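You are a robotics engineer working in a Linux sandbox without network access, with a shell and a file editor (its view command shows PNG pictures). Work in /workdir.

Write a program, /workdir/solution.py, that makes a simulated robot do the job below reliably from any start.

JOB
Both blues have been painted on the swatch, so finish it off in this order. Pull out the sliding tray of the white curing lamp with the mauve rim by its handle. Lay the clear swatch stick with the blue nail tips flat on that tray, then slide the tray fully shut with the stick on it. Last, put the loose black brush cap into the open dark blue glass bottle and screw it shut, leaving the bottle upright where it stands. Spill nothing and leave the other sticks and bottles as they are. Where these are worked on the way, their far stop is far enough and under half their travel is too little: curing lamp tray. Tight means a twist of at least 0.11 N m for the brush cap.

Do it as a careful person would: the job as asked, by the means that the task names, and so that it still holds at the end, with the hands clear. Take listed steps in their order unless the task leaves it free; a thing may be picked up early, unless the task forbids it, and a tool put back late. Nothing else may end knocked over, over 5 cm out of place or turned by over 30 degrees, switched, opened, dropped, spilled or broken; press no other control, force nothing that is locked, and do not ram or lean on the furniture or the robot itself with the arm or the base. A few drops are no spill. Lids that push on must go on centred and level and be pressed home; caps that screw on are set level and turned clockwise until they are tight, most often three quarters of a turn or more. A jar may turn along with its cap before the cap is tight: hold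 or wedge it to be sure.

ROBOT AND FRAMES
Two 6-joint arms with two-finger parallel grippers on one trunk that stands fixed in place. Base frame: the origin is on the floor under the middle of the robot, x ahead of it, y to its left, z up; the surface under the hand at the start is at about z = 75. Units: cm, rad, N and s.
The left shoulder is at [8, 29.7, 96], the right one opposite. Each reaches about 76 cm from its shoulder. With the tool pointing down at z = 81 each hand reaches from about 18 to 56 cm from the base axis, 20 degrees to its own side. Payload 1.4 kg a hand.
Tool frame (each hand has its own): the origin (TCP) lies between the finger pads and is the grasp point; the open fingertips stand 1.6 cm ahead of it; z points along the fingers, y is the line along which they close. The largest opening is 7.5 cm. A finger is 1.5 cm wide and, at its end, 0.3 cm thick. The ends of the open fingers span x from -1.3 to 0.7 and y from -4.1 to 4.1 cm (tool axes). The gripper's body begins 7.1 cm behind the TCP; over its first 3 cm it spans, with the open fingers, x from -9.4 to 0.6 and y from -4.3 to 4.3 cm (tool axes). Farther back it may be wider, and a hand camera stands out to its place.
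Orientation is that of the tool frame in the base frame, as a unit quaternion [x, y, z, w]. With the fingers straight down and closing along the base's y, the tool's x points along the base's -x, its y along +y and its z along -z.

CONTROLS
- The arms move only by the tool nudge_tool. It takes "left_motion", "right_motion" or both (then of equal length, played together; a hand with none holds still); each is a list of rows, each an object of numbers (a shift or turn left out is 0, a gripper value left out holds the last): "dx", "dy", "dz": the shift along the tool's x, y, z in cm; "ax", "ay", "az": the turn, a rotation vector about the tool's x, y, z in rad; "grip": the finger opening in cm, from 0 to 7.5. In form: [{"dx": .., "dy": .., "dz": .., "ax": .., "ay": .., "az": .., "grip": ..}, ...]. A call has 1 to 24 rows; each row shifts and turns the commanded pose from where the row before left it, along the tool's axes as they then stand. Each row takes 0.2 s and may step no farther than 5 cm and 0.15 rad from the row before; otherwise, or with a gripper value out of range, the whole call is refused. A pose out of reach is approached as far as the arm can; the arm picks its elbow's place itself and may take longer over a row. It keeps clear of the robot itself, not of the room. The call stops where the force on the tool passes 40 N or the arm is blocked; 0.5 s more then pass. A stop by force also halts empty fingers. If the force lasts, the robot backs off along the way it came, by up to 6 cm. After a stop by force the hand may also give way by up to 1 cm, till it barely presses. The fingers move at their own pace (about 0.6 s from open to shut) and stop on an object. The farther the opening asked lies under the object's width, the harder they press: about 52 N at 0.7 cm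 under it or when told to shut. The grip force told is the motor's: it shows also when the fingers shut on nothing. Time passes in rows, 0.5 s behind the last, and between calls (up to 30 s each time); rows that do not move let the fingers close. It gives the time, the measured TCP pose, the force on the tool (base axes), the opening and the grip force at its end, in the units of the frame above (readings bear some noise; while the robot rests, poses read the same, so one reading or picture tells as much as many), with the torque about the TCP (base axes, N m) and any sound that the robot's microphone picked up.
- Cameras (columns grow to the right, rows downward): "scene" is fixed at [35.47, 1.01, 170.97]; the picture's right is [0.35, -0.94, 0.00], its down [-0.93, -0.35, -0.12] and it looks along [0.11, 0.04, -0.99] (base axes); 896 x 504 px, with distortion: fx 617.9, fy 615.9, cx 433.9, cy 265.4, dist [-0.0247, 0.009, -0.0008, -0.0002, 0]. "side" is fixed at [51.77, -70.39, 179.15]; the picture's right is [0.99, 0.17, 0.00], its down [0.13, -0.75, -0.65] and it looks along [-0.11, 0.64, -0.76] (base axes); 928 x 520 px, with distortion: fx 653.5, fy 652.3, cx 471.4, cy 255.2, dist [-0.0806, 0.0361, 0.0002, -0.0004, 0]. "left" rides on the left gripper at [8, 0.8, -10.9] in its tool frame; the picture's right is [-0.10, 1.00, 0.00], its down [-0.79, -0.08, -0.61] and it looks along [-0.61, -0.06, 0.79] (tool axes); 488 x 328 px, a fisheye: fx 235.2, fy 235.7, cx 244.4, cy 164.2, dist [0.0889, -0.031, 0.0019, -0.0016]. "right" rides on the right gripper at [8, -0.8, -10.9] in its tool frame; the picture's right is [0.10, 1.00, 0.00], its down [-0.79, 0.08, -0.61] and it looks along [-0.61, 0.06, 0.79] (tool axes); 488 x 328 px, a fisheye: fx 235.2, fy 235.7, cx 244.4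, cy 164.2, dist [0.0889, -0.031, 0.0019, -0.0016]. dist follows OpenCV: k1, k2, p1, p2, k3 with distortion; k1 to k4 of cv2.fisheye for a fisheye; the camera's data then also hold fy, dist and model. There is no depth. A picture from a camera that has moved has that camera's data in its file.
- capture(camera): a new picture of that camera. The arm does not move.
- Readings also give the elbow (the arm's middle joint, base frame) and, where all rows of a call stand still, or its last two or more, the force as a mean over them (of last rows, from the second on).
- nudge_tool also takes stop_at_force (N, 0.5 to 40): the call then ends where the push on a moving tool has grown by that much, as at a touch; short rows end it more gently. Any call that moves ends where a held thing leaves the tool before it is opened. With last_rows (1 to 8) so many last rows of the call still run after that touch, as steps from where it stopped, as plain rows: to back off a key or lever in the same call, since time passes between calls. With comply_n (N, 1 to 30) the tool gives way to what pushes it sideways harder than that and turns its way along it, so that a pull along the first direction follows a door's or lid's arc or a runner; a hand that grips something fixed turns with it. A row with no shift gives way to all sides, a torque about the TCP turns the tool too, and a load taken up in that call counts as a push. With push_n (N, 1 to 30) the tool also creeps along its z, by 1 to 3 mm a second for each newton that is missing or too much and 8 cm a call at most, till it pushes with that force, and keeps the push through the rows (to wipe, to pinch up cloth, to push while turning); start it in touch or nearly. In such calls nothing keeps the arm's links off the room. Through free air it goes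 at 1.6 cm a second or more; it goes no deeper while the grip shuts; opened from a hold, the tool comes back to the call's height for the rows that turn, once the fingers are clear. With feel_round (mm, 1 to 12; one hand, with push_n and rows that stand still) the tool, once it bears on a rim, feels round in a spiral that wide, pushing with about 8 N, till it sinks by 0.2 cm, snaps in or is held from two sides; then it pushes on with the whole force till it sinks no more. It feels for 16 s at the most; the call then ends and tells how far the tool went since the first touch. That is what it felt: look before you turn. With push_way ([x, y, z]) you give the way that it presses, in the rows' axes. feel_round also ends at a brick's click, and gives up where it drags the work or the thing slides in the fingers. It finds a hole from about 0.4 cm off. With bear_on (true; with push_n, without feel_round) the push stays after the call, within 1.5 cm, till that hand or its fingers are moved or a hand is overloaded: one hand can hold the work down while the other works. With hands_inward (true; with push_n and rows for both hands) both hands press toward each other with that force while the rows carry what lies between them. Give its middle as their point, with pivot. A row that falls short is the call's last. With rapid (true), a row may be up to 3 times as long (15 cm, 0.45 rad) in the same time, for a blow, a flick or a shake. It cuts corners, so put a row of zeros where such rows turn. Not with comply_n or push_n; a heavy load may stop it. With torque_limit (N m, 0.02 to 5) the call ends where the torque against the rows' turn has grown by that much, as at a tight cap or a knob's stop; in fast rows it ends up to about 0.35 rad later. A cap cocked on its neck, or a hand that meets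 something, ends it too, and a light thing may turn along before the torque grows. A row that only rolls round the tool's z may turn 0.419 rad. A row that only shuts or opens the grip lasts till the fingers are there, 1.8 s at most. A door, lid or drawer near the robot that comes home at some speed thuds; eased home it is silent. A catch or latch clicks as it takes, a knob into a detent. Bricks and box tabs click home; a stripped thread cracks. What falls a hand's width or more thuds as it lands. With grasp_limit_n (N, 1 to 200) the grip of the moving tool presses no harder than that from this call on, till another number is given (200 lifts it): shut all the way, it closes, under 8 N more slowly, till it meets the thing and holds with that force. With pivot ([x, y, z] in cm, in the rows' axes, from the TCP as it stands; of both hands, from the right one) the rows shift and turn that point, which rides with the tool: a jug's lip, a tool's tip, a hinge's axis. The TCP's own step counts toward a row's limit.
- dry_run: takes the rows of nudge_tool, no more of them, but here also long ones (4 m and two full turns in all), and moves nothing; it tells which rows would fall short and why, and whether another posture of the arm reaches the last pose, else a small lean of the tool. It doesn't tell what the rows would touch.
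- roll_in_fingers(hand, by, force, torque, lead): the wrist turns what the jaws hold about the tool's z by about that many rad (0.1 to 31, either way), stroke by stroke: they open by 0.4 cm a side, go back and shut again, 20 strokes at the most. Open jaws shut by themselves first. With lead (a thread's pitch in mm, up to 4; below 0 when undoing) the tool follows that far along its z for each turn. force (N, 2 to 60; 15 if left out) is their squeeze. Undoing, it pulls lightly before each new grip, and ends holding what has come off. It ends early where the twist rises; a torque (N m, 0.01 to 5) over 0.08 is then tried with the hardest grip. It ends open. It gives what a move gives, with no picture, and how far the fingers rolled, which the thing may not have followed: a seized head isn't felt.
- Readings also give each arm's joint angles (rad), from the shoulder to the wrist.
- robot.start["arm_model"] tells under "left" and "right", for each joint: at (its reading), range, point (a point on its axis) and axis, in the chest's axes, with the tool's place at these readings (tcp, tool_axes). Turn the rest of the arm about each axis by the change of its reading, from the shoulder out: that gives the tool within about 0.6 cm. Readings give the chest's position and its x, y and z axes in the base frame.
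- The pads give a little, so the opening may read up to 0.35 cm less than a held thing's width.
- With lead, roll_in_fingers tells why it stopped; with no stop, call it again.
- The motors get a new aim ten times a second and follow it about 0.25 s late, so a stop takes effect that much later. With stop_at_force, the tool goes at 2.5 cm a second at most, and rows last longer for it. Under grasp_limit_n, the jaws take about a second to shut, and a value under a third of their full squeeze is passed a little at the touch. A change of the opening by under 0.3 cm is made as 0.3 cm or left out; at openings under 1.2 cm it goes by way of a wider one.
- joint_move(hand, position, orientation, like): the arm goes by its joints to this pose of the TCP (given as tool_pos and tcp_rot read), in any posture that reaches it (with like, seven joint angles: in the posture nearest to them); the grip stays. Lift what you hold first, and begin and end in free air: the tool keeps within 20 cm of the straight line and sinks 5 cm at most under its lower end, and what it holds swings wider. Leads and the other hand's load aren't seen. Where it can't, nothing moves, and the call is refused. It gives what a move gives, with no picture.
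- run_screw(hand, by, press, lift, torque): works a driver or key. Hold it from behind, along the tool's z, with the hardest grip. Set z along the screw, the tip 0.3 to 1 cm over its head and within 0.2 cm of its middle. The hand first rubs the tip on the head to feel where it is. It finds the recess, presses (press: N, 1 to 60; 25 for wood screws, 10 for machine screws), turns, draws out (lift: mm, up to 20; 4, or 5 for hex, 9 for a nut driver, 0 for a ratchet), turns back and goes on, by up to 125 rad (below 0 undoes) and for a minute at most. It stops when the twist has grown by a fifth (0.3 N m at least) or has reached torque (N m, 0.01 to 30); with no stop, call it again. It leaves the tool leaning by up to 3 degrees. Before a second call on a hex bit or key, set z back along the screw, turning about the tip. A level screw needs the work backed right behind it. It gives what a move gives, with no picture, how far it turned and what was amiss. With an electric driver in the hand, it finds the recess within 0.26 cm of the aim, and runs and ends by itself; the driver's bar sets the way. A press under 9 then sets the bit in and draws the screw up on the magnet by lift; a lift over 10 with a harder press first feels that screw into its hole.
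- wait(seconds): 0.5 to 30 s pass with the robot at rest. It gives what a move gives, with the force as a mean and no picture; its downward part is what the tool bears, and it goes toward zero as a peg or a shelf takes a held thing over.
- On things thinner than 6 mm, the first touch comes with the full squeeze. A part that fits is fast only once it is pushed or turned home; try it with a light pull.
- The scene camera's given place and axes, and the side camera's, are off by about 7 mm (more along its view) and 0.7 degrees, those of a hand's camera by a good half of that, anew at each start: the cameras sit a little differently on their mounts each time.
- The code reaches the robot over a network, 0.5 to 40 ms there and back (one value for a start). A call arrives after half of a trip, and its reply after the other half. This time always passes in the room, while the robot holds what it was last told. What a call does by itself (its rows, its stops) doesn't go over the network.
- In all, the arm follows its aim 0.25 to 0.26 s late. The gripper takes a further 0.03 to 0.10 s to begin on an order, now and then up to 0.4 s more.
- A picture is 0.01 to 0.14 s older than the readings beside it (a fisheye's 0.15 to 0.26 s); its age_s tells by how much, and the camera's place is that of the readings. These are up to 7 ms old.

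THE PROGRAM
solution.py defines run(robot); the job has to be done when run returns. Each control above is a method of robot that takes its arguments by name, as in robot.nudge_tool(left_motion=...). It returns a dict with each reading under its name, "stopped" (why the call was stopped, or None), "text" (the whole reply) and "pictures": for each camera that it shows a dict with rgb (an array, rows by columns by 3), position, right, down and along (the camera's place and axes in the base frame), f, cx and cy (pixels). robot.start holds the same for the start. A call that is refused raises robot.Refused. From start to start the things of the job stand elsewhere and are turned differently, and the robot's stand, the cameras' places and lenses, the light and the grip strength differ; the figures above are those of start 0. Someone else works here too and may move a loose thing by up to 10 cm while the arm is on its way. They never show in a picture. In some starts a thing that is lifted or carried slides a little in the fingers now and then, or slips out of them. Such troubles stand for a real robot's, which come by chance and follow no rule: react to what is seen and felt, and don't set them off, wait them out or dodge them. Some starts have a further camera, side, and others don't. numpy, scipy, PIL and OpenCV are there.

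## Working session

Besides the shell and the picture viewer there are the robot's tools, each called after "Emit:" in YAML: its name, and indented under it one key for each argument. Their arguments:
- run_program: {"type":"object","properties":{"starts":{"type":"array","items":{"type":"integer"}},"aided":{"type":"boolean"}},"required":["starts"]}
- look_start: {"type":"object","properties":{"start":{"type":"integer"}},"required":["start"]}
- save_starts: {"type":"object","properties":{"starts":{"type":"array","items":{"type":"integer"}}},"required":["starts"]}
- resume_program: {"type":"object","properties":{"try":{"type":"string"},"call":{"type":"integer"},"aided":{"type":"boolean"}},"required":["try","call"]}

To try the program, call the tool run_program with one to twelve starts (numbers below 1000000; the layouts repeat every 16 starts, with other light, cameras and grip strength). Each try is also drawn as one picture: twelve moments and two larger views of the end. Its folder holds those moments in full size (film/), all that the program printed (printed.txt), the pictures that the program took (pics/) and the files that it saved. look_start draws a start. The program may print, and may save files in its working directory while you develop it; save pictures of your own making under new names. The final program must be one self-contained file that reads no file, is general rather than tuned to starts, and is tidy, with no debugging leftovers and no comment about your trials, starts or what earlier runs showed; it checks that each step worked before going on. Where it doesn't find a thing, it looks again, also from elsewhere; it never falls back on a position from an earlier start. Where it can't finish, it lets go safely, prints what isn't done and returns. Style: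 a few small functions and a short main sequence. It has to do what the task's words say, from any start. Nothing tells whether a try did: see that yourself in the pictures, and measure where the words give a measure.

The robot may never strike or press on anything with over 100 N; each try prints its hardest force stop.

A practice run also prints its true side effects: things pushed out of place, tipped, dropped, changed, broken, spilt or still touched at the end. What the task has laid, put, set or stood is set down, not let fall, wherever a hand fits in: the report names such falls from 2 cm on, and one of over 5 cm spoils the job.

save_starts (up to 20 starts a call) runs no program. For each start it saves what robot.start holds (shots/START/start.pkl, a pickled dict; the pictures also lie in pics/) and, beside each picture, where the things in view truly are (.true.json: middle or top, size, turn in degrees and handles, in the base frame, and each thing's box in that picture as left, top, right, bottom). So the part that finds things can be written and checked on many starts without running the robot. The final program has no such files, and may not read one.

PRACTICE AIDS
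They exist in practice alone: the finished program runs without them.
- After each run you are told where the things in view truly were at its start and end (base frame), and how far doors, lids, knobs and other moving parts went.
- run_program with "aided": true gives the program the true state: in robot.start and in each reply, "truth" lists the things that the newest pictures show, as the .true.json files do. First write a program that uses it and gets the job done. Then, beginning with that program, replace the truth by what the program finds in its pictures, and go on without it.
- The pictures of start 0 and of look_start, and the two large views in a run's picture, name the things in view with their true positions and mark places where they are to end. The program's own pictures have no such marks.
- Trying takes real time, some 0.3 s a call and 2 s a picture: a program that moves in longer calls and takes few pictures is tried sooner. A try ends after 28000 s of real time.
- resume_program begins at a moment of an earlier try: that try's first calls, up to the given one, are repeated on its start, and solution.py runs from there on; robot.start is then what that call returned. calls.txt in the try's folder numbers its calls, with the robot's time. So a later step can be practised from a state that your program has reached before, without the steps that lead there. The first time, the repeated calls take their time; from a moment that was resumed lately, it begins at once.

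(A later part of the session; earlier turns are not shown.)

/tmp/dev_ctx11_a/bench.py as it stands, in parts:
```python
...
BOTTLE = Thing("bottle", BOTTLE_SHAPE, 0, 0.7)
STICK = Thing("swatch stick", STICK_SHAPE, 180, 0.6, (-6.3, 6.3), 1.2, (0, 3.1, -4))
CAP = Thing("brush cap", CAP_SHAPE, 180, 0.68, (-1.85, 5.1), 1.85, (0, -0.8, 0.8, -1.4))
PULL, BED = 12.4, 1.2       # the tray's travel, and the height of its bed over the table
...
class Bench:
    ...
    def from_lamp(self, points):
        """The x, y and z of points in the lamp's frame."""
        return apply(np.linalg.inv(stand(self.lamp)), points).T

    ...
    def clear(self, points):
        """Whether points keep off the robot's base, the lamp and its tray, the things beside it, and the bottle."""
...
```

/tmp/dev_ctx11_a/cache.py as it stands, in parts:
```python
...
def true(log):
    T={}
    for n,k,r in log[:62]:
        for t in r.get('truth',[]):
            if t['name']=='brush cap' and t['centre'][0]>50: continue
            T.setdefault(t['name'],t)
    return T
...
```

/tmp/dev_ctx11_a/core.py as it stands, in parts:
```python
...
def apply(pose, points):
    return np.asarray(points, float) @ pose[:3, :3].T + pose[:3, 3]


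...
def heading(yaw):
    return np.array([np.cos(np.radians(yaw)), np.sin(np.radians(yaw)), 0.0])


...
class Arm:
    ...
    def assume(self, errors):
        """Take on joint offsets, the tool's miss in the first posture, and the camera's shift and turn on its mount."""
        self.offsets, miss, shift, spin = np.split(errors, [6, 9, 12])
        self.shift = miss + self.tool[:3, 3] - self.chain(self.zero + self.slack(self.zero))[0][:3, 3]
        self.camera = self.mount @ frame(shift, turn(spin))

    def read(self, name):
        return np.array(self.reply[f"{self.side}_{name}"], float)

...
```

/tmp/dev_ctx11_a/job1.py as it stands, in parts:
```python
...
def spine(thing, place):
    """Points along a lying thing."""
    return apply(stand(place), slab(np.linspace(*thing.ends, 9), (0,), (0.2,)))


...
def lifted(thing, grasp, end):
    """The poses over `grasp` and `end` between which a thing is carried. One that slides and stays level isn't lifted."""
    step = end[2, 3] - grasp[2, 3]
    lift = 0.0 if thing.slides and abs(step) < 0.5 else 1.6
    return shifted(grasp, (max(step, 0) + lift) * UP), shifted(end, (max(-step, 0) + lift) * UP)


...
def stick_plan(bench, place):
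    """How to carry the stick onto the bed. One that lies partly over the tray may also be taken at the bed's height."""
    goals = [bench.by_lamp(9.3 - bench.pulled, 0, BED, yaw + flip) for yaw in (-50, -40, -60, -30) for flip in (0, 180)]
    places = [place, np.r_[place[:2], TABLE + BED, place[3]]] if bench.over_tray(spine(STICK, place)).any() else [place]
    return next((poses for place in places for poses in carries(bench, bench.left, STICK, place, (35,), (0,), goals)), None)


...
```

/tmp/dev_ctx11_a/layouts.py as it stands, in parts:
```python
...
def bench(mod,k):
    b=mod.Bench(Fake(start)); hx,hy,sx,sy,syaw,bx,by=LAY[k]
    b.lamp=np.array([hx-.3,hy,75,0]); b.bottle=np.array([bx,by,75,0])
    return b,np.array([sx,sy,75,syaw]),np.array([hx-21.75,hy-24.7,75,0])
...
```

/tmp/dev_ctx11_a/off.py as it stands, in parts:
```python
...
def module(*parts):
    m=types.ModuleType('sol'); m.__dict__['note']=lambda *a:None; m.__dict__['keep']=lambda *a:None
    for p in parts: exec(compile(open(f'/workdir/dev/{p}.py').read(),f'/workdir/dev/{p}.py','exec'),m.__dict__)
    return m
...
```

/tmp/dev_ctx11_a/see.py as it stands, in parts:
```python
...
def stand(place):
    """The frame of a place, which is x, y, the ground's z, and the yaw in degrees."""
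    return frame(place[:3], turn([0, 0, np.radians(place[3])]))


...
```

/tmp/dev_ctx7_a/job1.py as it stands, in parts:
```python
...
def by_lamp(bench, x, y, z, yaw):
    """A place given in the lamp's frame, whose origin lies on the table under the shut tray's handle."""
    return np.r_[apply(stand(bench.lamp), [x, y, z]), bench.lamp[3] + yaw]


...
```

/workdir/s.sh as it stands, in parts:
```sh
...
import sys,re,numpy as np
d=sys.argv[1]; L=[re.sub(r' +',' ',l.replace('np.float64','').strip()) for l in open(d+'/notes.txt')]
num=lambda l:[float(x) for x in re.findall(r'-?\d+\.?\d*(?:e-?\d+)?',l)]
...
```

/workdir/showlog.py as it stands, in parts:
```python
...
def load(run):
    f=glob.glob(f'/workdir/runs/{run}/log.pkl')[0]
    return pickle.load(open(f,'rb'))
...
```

```bash
cd /workdir && for d in runs/044_*; do echo $d; grep -h "HOLD\|FAILED\|STOP" $d/notes.txt | cut -c1-150; done
```

```text
runs/044_start111
75 HOLD -4 kept took:1.12/25/0.2/0 up:1.12/25/3.3/0 over:1.12/25/3.2/1 down:1.12/25/0.9/1
110 HOLD 0 kept took:1.01/10/0.2/0 up:1.01/10/3.3/2 over:1.01/10/2.9/2 down:1.01/10/0.9/1
144 HOLD -3.3 kept took:1.15/24/0.2/0 up:1.15/25/3.3/1 over:1.15/25/3.2/1 down:1.15/24/0.8/0
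178 HOLD -4 kept took:1.12/25/0.2/0 up:1.12/24/3.4/1 over:1.12/24/3.4/1 down:1.12/24/0.8/1
212 HOLD 0 kept took:1.01/11/0.2/0 up:1.01/11/3.4/1 over:1.01/12/3.2/1 down:1.01/12/1.0/1
246 HOLD -3.3 kept took:1.15/20/0.2/0 up:1.15/19/3.6/1 over:1.15/20/3.2/1 down:1.15/19/0.6/1
280 HOLD -4 kept took:1.12/24/0.2/0 up:1.12/24/3.1/4 over:1.12/24/3.1/4 down:1.12/24/0.7/4
314 HOLD 0 kept took:0.98/31/0.2/0 up:0.98/31/3.4/1 over:0.98/31/3.1/1 down:0.98/31/0.8/1
348 HOLD -3.3 kept took:1.15/23/0.2/0 up:1.15/23/3.5/1 over:1.15/23/3.4/1 down:1.15/23/0.8/0
382 HOLD -4 kept took:1.12/22/0.2/0 up:1.15/23/3.5/1 over:1.12/22/3.4/1 down:1.12/22/0.8/0
418 HOLD 0 kept took:1.01/14/0.2/0 up:1.01/14/3.2/1 over:1.01/13/3.2/1 down:1.01/12/0.8/1
451 HOLD -3.3 kept took:1.15/24/0.2/0 up:1.15/24/3.4/1 over:1.15/24/2.9/3 down:1.15/24/0.6/3
runs/044_start209
76 HOLD -4 kept took:1.15/17/0.2/0 up:1.15/18/3.3/1 over:1.15/18/2.8/4 down:1.15/17/0.6/4
112 HOLD 0 kept took:1.04/7/0.2/0 up:1.04/8/3.5/1 over:1.04/8/3.4/2 down:1.04/7/0.8/1
172 HOLD -4 kept took:1.15/24/0.2/0 up:1.15/24/3.4/1 over:1.15/24/3.1/1 down:1.15/25/0.7/1
207 HOLD 0 kept took:1.04/10/0.2/0 up:1.04/11/3.4/1 over:1.04/10/3.2/2 down:1.04/11/0.8/1
267 HOLD -4 kept took:1.15/18/0.2/0 up:1.15/19/3.2/3 over:1.15/19/3.0/5 down:1.15/18/0.5/3
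296 STOP nudge_tool stopped in row 11 (left hand): the held thing left the tool; the commanded pose is now the measured one
296 HOLD 0 LOST took:1.04/8/0.2/0 up:1.04/8/3.6/1 over:0.89/0/0.2/0
327 HOLD -3.3 kept took:1.15/25/0.2/0 up:1.15/25/3.5/1 over:1.15/25/2.9/6 down:1.15/25/0.6/4
361 HOLD -4 kept took:1.15/24/0.2/1 up:1.15/24/3.3/1 over:1.15/24/2.9/2 down:1.15/24/0.6/1
395 HOLD 0 kept took:1.04/14/0.2/0 up:1.04/14/3.2/1 over:1.00/13/3.1/1 down:1.00/13/0.9/1
429 HOLD -3.3 kept took:1.15/24/0.2/0 up:1.15/25/3.4/0 over:1.15/25/3.0/1 down:1.15/25/0.7/1
runs/044_start214
101 HOLD 0 kept took:1.05/8/0.2/0 up:1.05/8/3.3/1 over:1.05/9/3.1/0 down:1.01/7/0.7/0
161 HOLD -4 kept took:1.13/22/0.2/0 up:1.13/23/3.4/2 over:1.13/22/3.0/2 down:1.13/22/0.7/2
197 HOLD 0 kept took:0.97/25/0.2/0 up:0.97/25/3.2/1 over:0.97/24/3.0/3 down:0.97/24/0.5/2
232 HOLD -3.3 kept took:1.13/20/0.2/0 up:1.13/20/3.2/1 over:1.13/20/3.0/0 down:1.13/19/0.8/1
266 HOLD -4 kept took:1.13/22/0.2/0 up:1.13/21/3.5/2 over:1.13/21/3.4/2 down:1.13/21/0.7/2
294 STOP nudge_tool stopped in row 3 (left hand): the held thing left the tool; the commanded pose is now the measured one
294 HOLD 0 LOST took:1.01/9/0.2/0 up:0.78/0/0.2/0
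325 HOLD -3.3 kept took:1.13/22/0.2/0 up:1.13/22/3.7/0 over:1.13/22/3.3/1 down:1.13/22/0.8/1
359 HOLD -4 kept took:1.13/22/0.2/0 up:1.13/22/3.5/1 over:1.13/22/3.2/1 down:1.13/22/0.9/1
393 HOLD 0 kept took:0.97/26/0.2/0 up:0.97/26/3.4/1 over:0.97/26/3.2/1 down:0.97/26/0.8/1
427 HOLD -3.3 kept took:1.13/22/0.2/0 up:1.13/22/3.5/1 over:1.13/22/3.1/3 down:1.13/22/0.7/3
runs/044_start217
103 HOLD 0 kept took:1.02/10/0.2/0 up:1.02/10/3.2/1 over:1.02/10/3.0/1 down:1.02/10/0.7/1
137 HOLD -3.3 kept took:1.16/23/0.2/0 up:1.16/24/3.4/1 over:1.16/23/3.2/1 down:1.16/23/0.7/1
170 HOLD -4 kept took:1.16/23/0.2/0 up:1.16/24/3.3/0 over:1.16/23/3.1/1 down:1.16/23/0.7/1
203 HOLD 0 kept took:1.02/10/0.2/0 up:1.02/10/3.2/0 over:1.02/11/3.0/1 down:1.02/10/0.8/0
238 HOLD -3.3 kept took:1.16/23/0.2/0 up:1.16/23/3.5/1 over:1.16/24/3.2/1 down:1.16/24/0.7/1
271 HOLD -4 kept took:1.16/24/0.2/0 up:1.16/24/3.3/1 over:1.16/23/2.9/1 down:1.16/24/0.7/1
307 HOLD 0 kept took:0.99/24/0.2/0 up:0.99/24/3.2/1 over:0.99/25/3.1/0 down:0.99/25/0.6/0
340 HOLD -3.3 kept took:1.12/23/0.2/0 up:1.12/24/3.3/1 over:1.12/24/3.1/1 down:1.12/24/0.6/0
373 HOLD -4 kept took:1.16/24/0.2/1 up:1.16/24/3.2/1 over:1.16/24/2.8/1 down:1.16/24/0.7/1
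406 HOLD 0 kept took:1.02/12/0.2/0 up:1.02/12/3.2/0 over:1.02/13/3.2/1 down:1.02/12/0.6/1
439 HOLD -3.3 kept took:1.12/29/0.2/0 up:1.12/29/3.4/1 over:1.12/30/2.8/1 down:1.12/29/0.5/1
runs/044_start218
75 HOLD -4 kept took:1.14/22/0.2/0 up:1.14/21/3.3/0 over:1.14/21/2.8/1 down:1.14/21/0.6/1
111 HOLD 0 kept took:1.03/10/0.2/0 up:1.03/10/3.2/2 over:1.03/10/3.4/2 down:1.03/10/0.7/1
144 HOLD -3.3 kept took:1.14/22/0.2/0 up:1.14/23/3.1/1 over:1.14/22/2.8/1 down:1.14/23/0.6/2
178 HOLD -4 kept took:1.14/23/0.2/0 up:1.14/22/3.1/1 over:1.14/23/3.1/1 down:1.14/23/0.6/1
211 HOLD 0 kept took:1.03/10/0.2/0 up:1.03/11/3.3/1 over:1.03/11/2.9/1 down:1.03/11/0.6/1
245 HOLD -3.3 kept took:1.12/23/0.2/0 up:1.12/23/3.1/1 over:1.12/22/2.9/1 down:1.12/22/0.8/0
279 HOLD -4 kept took:1.14/22/0.2/0 up:1.14/22/3.2/1 over:1.14/22/3.1/1 down:1.14/22/0.5/0
315 HOLD 0 kept took:1.03/10/0.2/0 up:1.03/10/3.2/1 over:1.03/10/3.1/1 down:1.03/10/0.8/1
350 HOLD -3.3 kept took:1.12/22/0.2/0 up:1.12/22/3.2/1 over:1.12/22/3.0/1 down:1.12/22/0.6/0
383 HOLD -4 kept took:1.14/23/0.2/0 up:1.14/23/3.2/1 over:1.12/23/2.8/2 down:1.12/23/0.6/2
417 HOLD 0 kept took:1.03/11/0.2/0 up:1.03/11/3.2/1 over:1.03/11/3.1/1 down:1.03/10/0.6/1
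452 HOLD -3.3 kept took:1.14/22/0.2/0 up:1.14/22/3.0/1 over:1.14/22/2.9/1 down:1.14/23/0.6/0
runs/044_start219
99 HOLD 0 kept took:1.04/12/0.2/0 up:1.04/12/3.4/1 over:1.04/12/3.0/1 down:1.04/12/0.8/1
134 HOLD -3.3 kept took:1.14/21/0.2/0 up:1.14/22/3.4/1 over:1.14/21/3.1/1 down:1.14/21/0.7/1
168 HOLD -4 kept took:1.14/21/0.2/0 up:1.14/21/3.3/1 over:1.14/21/2.9/2 down:1.14/21/0.5/1
203 HOLD 0 kept took:1.03/9/0.2/0 up:1.03/9/3.1/1 over:1.03/9/3.1/1 down:1.03/9/0.7/0
236 HOLD -3.3 kept took:1.14/21/0.2/0 up:1.14/21/3.0/1 over:1.14/20/2.8/1 down:1.14/20/0.7/1
270 HOLD -4 kept took:1.14/22/0.2/0 up:1.14/22/3.4/1 over:1.14/22/2.9/1 down:1.14/22/0.7/1
303 HOLD 0 kept took:0.98/26/0.2/0 up:0.98/26/3.2/1 over:0.98/26/2.9/1 down:0.98/26/0.9/1
337 HOLD -3.3 kept took:1.14/22/0.2/0 up:1.14/22/3.1/1 over:1.14/21/3.0/2 down:1.14/22/0.7/2
371 HOLD -4 kept took:1.14/21/0.2/0 up:1.14/22/3.2/1 over:1.14/22/3.2/1 down:1.14/21/0.6/1
404 HOLD 0 kept took:1.01/9/0.2/0 up:1.01/9/3.3/0 over:1.01/9/3.3/1 down:1.01/9/0.7/2
437 HOLD -3.3 kept took:1.15/20/0.2/0 up:1.14/20/3.4/1 over:1.14/20/3.1/2 down:1.14/20/0.8/2
```

```bash
cd /workdir && sed -i 's/(-6.3, 6.3), 1.2, (0, 3.1, -4))/(-6.3, 6.3), 1.2, (-3.4, -4.5, 0, 3.1))/' dev/bench.py && sed -i 's/abs(step) < 0.5 else 1.6/abs(step) < 0.5 else 2.0/' dev/job1.py && grep -n "STICK = " dev/bench.py && cat dev/layouts.py && cat > dev/mc_grip.py <<'E'
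import sys,re; sys.path.insert(0,'/workdir')
from dev.layouts import *
mod=module('core','calib','see','bench','job1')
rng=np.random.default_rng(int(sys.argv[1]))
for k in range(int(sys.argv[1]),16,2):
  out=[]
  for rep in range(int(sys.argv[2])):
    b,place,_=bench(mod,k)
    for a in b.arms: a.assume(rng.normal(size=15)*a.SPREAD*.7)
    place=place+np.r_[rng.normal(size=2)*.4,0,0]
    if rep>=int(sys.argv[3]):
        while True:
            p=place+np.r_[rng.uniform(3,10)*mod.heading(rng.uniform(0,360)),rng.normal()*25]
            if p[0]>22 and b.clear(mod.spine(mod.STICK,p)): break
        place=p
    x,y,_=b.from_lamp(mod.spine(mod.STICK,place)); inway=np.any((x>-14.9)&(abs(y)<9.3))
    if inway: out.append('way'); continue
    b.pulled=rng.uniform(11,12.4)
    P=mod.stick_plan(b,place)
    if P is None: out.append('none'); continue
    tip=mod.apply(np.linalg.inv(mod.stand(place)),mod.apply(P[0],mod.TIP)); fwd=P[0][:3,2]@mod.heading(place[3])>0
    e=P[1][:3,2]
    out.append('%.1f%s/%.0f'%(tip[0]+(0.4 if fwd else -0.4),'f' if fwd else 'b',np.degrees(np.arctan2(e[1],e[0]))))
  print(k,*out,flush=True)
E
(python3 dev/mc_grip.py 0 8 2 > /tmp/g0.txt & python3 dev/mc_grip.py 1 8 2 > /tmp/g1.txt; wait); cat /tmp/g0.txt /tmp/g1.txt
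```

```text
8:STICK = Thing("swatch stick", STICK_SHAPE, 180, 0.6, (-6.3, 6.3), 1.2, (-3.4, -4.5, 0, 3.1))
import sys,time; sys.path.insert(0,'/workdir')
from dev.off import *
from showlog import load
LAY=[(61.8,14.5,45.8,19.4,-151,46.3,1.4),(61.8,4.5,30.8,6.5,-102,32,-10.4),(61.8,9.5,32.1,6.1,-165,43.3,-6.2),(61.8,14.5,35.1,25.3,-42,39.4,-16.6),(61.8,9.5,34,10.5,149,31.8,-7.5),(61.8,4.5,28.2,13.2,93,31.5,-14.3),(61.8,14.5,35.9,24.7,13,39.3,-1.8),(61.8,9.5,38.2,20.4,-88,36.6,-9.5),(56.8,9.5,25.8,4,-41,32.8,-10.2),(56.8,9.5,23.9,11.5,34,35.9,-10.5),(61.8,4.5,47,8.5,-5,38.9,-9.5),(56.8,4.5,38.9,11,16,30.9,-24.7),(61.8,9.5,46.4,11.6,104,35.9,-4.1),(61.8,9.5,44.6,18.4,121,37.5,-18.3),(61.8,9.5,27.3,14.4,125,40.8,-3.5),(56.8,9.5,39.5,5.4,152,42.4,-20.7)]
start=load('014_start0')[0][2]
def bench(mod,k):
    b=mod.Bench(Fake(start)); hx,hy,sx,sy,syaw,bx,by=LAY[k]
    b.lamp=np.array([hx-.3,hy,75,0]); b.bottle=np.array([bx,by,75,0])
    return b,np.array([sx,sy,75,syaw]),np.array([hx-21.75,hy-24.7,75,0])
def yp(T): return '%.0f/%.0f'%(np.degrees(np.arctan2(-T[0,1],T[1,1])),np.degrees(np.arctan2(-T[2,0],-T[2,2])))
0 way way way 0.0b/-50 way way none way
2 none none 0.0b/-50 none none none none none
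4 none none way -0.0b/-50 none 0.0b/-50 none none
6 none none none 0.0f/-50 none none none -3.4f/-50
8 none none none none none none none none
10 way way way way -3.4f/-50 way way way
12 way way 0.0b/-50 way 0.0b/-50 way -0.0b/-50 way
14 none none -0.0b/-50 none -0.0b/-50 0.0b/-50 none none
1 -3.4f/-50 -3.4f/-50 -3.4f/-50 -3.4f/-50 -3.4f/-50 -3.4f/-50 -3.4f/-50 -3.4f/-50
3 -0.0f/-50 -0.0f/-50 none none -3.4f/-50 -3.4f/-50 none none
5 0.0b/-50 0.0b/-50 none 0.0b/-50 -0.0b/-50 0.0b/-50 -0.0b/-50 none
7 -3.4f/-50 -3.4f/-50 -3.4f/-50 way -3.4f/-50 -3.4f/-50 -3.4f/-50 way
9 none none -0.0b/-50 none none 0.0b/-50 none 0.0b/-50
11 way way 0.0f/-50 none 0.0f/-50 -0.0f/-50 way none
13 way way way 0.0b/-50 way 0.0b/-50 way way
15 way way -0.0b/-50 way 0.0b/-50 way way none
```

```bash
cd /workdir && python3 - <<'P'
import json,glob
f=sorted(glob.glob('/workdir/shots/0/pics/*scene*.true.json'))[0]
J=json.load(open(f))
print(type(J), list(J)[:5] if isinstance(J,dict) else '')
T=J if isinstance(J,list) else [v for v in J.values() if isinstance(v,list)][0]
for t in T:
    if isinstance(t,dict) and any(w in t['name'] for w in ('blue swatch','bed','tray')): print(t)
P
grep -h "on bed" runs/041_*/notes.txt runs/042_*/notes.txt | sed 's/np.float64//g; s/\([0-9]\.[0-9][0-9]\)[0-9]*/\1/g'; grep -h "pulled" runs/041_*/notes.txt runs/042_*/notes.txt | awk '$3>5{printf "%.1f ",$3}'
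```

```text
<class 'dict'> ['time_s', 'things']
{'name': 'curing lamp tray', 'centre': [70.7, 14.5, 76.2], 'handles': [[61.8, 14.5, 76.5]], 'moves': 'slides', 'axis': [-1.0, 0.0, 0.0], 'now': 0.0, 'shut_open': [0.0, 12.5], 'box': [376, 110, 476, 161]}
{'name': 'blue swatch stick', 'centre': [45.8, 19.4, 75.2], 'size': [12.6, 1.2, 0.4], 'yaw': -151.0, 'tilt': 0, 'foot_top_z': [75.0, 75.4], 'box': [345, 199, 363, 278]}
{'name': 'curing lamp bed', 'top': [72.0, 14.5, 76.2], 'size': [15.0, 14.4], 'yaw': -90.0}
199 on bed 0.82 5.53 13.71 -4.87 4.70 132.0
195 on bed 0.88 5.54 13.29 -4.92 5.00 -51.0
197 on bed 0.86 5.29 13.30 -4.82 4.90 -49.5
197 on bed 0.83 5.42 13.51 -4.82 4.82 130.5
191 on bed 0.84 1.69 8.74 -2.06 8.38 124.0
231 on bed 0.82 4.70 12.89 -4.45 5.13 130.5
197 on bed 0.81 5.00 13.26 -4.54 4.96 132.0
226 on bed 0.80 5.37 13.56 -4.79 4.78 131.0
224 on bed 0.88 5.29 13.30 -4.98 4.74 -50.0
194 on bed 0.82 5.08 13.01 -4.68 5.10 128.5
166 on bed 0.87 5.46 13.31 -4.85 5.00 -51.0
198 on bed 0.87 5.08 13.27 -4.67 4.91 -49.5
165 on bed 0.87 5.04 13.31 -4.71 4.79 -50.0
198 on bed 0.84 5.50 13.43 -4.97 4.81 128.5
166 on bed 0.82 4.99 12.92 -4.75 5.03 130.5
192 on bed 0.0 -4.06 8.53 -6.93 -6.93 -179.5
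253 on bed 0.0 -4.0 8.59 -7.00 -6.99 -180.0
314 on bed 0.0 -3.99 8.60 -7.00 -6.99 -180.0
375 on bed 0.0 -4.06 8.53 -6.93 -6.93 -179.5
165 on bed 0.87 5.16 13.43 -4.54 4.96 -49.5
12.3 12.3 12.3 12.3 11.5 11.5 11.6 11.7 11.9 12.0 11.4 11.4 12.2 12.1 11.9 12.0 12.0 12.1 12.1 12.1 12.0 12.0 12.1 12.1 12.3 12.2 10.9 10.8 11.8 11.9 11.5 11.6 12.1 12.1 12.1 12.1 11.6 11.6 
```

```bash
cd /workdir && python3 - <<'P'
import re
s=open('dev/job1.py').read()
s=s.replace("""    goals = [bench.by_lamp(9.3 - bench.pulled, 0, BED, yaw + flip) for yaw in (-50, -40, -60, -30) for flip in (0, 180)]
""","""    spots = (9.3, -50), (9.3, -40), (8.2, -56), (7.4, -62), (9.3, -30)
    goals = [bench.by_lamp(x - bench.pulled, 0, BED, yaw + flip) for x, yaw in spots for flip in (0, 180)]
""")
open('dev/job1.py','w').write(s)
P
(python3 dev/mc_grip.py 0 10 2 > /tmp/g0.txt & python3 dev/mc_grip.py 1 10 2 > /tmp/g1.txt; wait); cat /tmp/g0.txt /tmp/g1.txt
```

```text
0 way way way -3.4b/-56 way way -3.4b/-56 way way -3.4b/-56
2 none none -3.4b/-62 none -3.4b/-56 none none -3.4b/-56 -0.0f/-50 -3.4b/-56
4 -3.4b/-62 -3.4b/-62 none none none none none -3.4b/-62 none -3.4b/-56
6 3.1f/-62 3.1f/-62 none none 0.0f/-50 0.0f/-50 -3.4f/-50 -0.0f/-50 3.1f/-56 -3.4f/-50
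8 none none none none none none -3.4f/-50 none none -3.4f/-50
10 way way way way way way way -3.4f/-50 way way
12 way way way way -3.4b/-56 way -3.4b/-62 way -3.4b/-62 way
14 none none none none none none none none none none
1 -3.4f/-50 -3.4f/-50 -3.4f/-50 -3.4f/-50 -3.4f/-50 -3.4f/-50 -3.4f/-50 -3.4f/-50 none -3.4f/-50
3 -0.0f/-50 -0.0f/-50 -3.4f/-50 -3.4f/-50 3.1f/-62 none -3.4f/-50 none -3.4f/-50 3.1f/-62
5 0.0b/-50 0.0b/-50 -0.0b/-50 none none 0.0b/-50 none none -3.4b/-62 -0.0b/-50
7 -3.4f/-50 -3.4f/-50 none -3.4f/-50 -3.4b/-56 -3.4f/-50 -3.4f/-50 way -0.0f/-50 -3.4f/-50
9 none none -3.4b/-62 -3.4b/-56 -3.4b/-56 none none -3.4b/-56 none none
11 way way -3.4f/-50 -3.4f/-50 none none 0.0f/-50 -3.4f/-50 3.1f/-56 none
13 way way -3.4f/-50 0.0b/-50 way -3.4b/-62 -3.4b/-62 -3.4b/-62 way way
15 way way -3.4b/-56 way -3.4b/-56 way none -3.4b/-56 way way
```

```bash
cd /workdir && cat > dev/mc_goal.py <<'E'
import sys,re; sys.path.insert(0,'/workdir')
from dev.layouts import *
from itertools import product
mod=module('core','calib','see','bench','job1')
rng=np.random.default_rng(int(sys.argv[1]))
mod.STICK=mod.STICK._replace(grips=(-3.4,-4.5))
for k in ((0,1,2),(8,11))[int(sys.argv[1])]:
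  for x,yaw,flip in product((36,32),(-70,-90),(0,180)):
    out=[]
    for pulled in (10.7,11.3,11.8,12.3):
      b,place,_=bench(mod,k)
      for a in b.arms: a.assume(rng.normal(size=15)*a.SPREAD*.7)
      b.lamp[3]+=rng.normal()*1.5
      place=np.array([x,b.lamp[1]+14,75,yaw+flip])+rng.normal(size=4)*[.5,.5,0,4]
      b.pulled=pulled
      P=mod.stick_plan(b,place)
      if P is None: out.append('NONE'); continue
      e=P[1][:3,2]; out.append('%.0f'%np.degrees(np.arctan2(e[1],e[0])))
    print(k,x,yaw+flip,*out,flush=True)
E
(python3 dev/mc_goal.py 0 > /tmp/g0.txt & python3 dev/mc_goal.py 1 > /tmp/g1.txt; wait); cat /tmp/g0.txt /tmp/g1.txt
```

```text
0 36 -70 -52 -50 -49 -48
0 36 110 -60 -63 -54 -56
0 36 -90 -50 -52 -58 -56
0 36 90 -62 -64 -55 -56
0 32 -70 -52 -53 -51 -51
0 32 110 -62 -62 -57 -55
0 32 -90 -63 -52 -49 -51
0 32 90 -62 -65 -56 -58
1 36 -70 -50 -49 -53 -49
1 36 110 NONE NONE -60 -54
1 36 -90 -50 -51 -48 -52
1 36 90 NONE NONE NONE NONE
1 32 -70 -52 -50 -50 -51
1 32 110 -61 NONE NONE NONE
1 32 -90 -50 -51 -50 -47
1 32 90 NONE NONE NONE NONE
2 36 -70 -52 -49 -53 -54
2 36 110 -63 -61 -54 -56
2 36 -90 -51 -51 -53 -51
2 36 90 -59 -61 -56 -55
2 32 -70 -50 -51 -49 -51
2 32 110 -61 -65 -56 -53
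2 32 -90 -53 -50 -51 -49
2 32 90 NONE NONE -58 -56
8 36 -70 -47 -51 -51 -51
8 36 110 -62 -62 -56 -57
8 36 -90 -50 -49 -50 -48
8 36 90 -61 -62 -55 -54
8 32 -70 -55 -49 -50 -49
8 32 110 -60 -61 -57 -58
8 32 -90 -48 -53 -49 -49
8 32 90 -63 -61 -56 -57
11 36 -70 -50 -52 -50 -50
11 36 110 -62 -61 -54 -58
11 36 -90 -52 -50 -49 -51
11 36 90 -62 -63 -58 -55
11 32 -70 -50 -51 -48 -49
11 32 110 -64 -62 -55 -55
11 32 -90 -48 -52 -49 -50
11 32 90 -64 -62 -58 -56
```

```bash
cd /workdir && sed -i 's/b.lamp\[1\]+14,75/b.lamp[1]+(17.5 if flip else 14),75/; s/(0,180)):/(180,)):/' dev/mc_goal.py && (python3 dev/mc_goal.py 0 > /tmp/g0.txt & python3 dev/mc_goal.py 1 > /tmp/g1.txt; wait); cat /tmp/g0.txt /tmp/g1.txt
```

```text
0 36 110 -64 -62 -55 -54
0 36 90 -60 -63 -54 -56
0 32 110 -62 -64 -58 -56
0 32 90 -50 -52 -55 -56
1 36 110 NONE NONE NONE -57
1 36 90 NONE NONE NONE NONE
1 32 110 NONE NONE NONE NONE
1 32 90 NONE NONE NONE -58
2 36 110 -62 -61 -59 -55
2 36 90 NONE NONE -54 -54
2 32 110 -62 -63 -54 NONE
2 32 90 NONE -62 -54 -58
8 36 110 -59 -63 -57 -57
8 36 90 -50 -62 -56 -57
8 32 110 -62 -61 -56 -54
8 32 90 -61 -62 -55 -54
11 36 110 -67 -61 -56 -55
11 36 90 -60 -61 -57 -58
11 32 110 -60 -65 -55 -55
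11 32 90 -63 -61 -56 -57
```

```bash
cd /workdir && ./b.sh core calib see bench job1 job2 main && (python3 dev/mc_stick.py 0 8 2 > /tmp/g0.txt & python3 dev/mc_stick.py 1 8 2 > /tmp/g1.txt; wait); cat /tmp/g0.txt /tmp/g1.txt
```

```text
0 l29/20* l29/20* l-5/20* D D D l-49/20* D
2 l15/20 l15/20 l33/-10 D D l9/-10 D l18/-10
4 D l-31/20 l-28/-10 D l-17/20* D D l-63/-10
6 D D D D l23/-10 l53/-22 l-14/-10 D
8 l-41/-10 l-41/-10 D l-7/-22 l-24/-22 D D l-0/-10
10 l-5/20* l-5/20* D D D l-36/20* l-6/20* l13/20*
12 l-76/20* l-76/20* D D l-85/20* l-63/35* l-65/20* l-77/35*
14 l-55/13 l-55/13 D l-43/20 l-30/13 D l-45/-22 l-70/-33
1 D D l-138/20 D D l46/20 D D
3 D D D D D D D D
5 D D l-61/-10 D D D D D
7 D D D D D D D D
9 l34/-33 l34/-22 l3/-33 l5/-33 D l5/-33 D D
11 l16/20* l16/20* D D D D D D
13 l-59/20* l-59/20* D D l-23/20* D l-42/20* D
15 l-28/20* l-28/20* D l-26/20* l-22/20* D l1/20* l-95/20*
```

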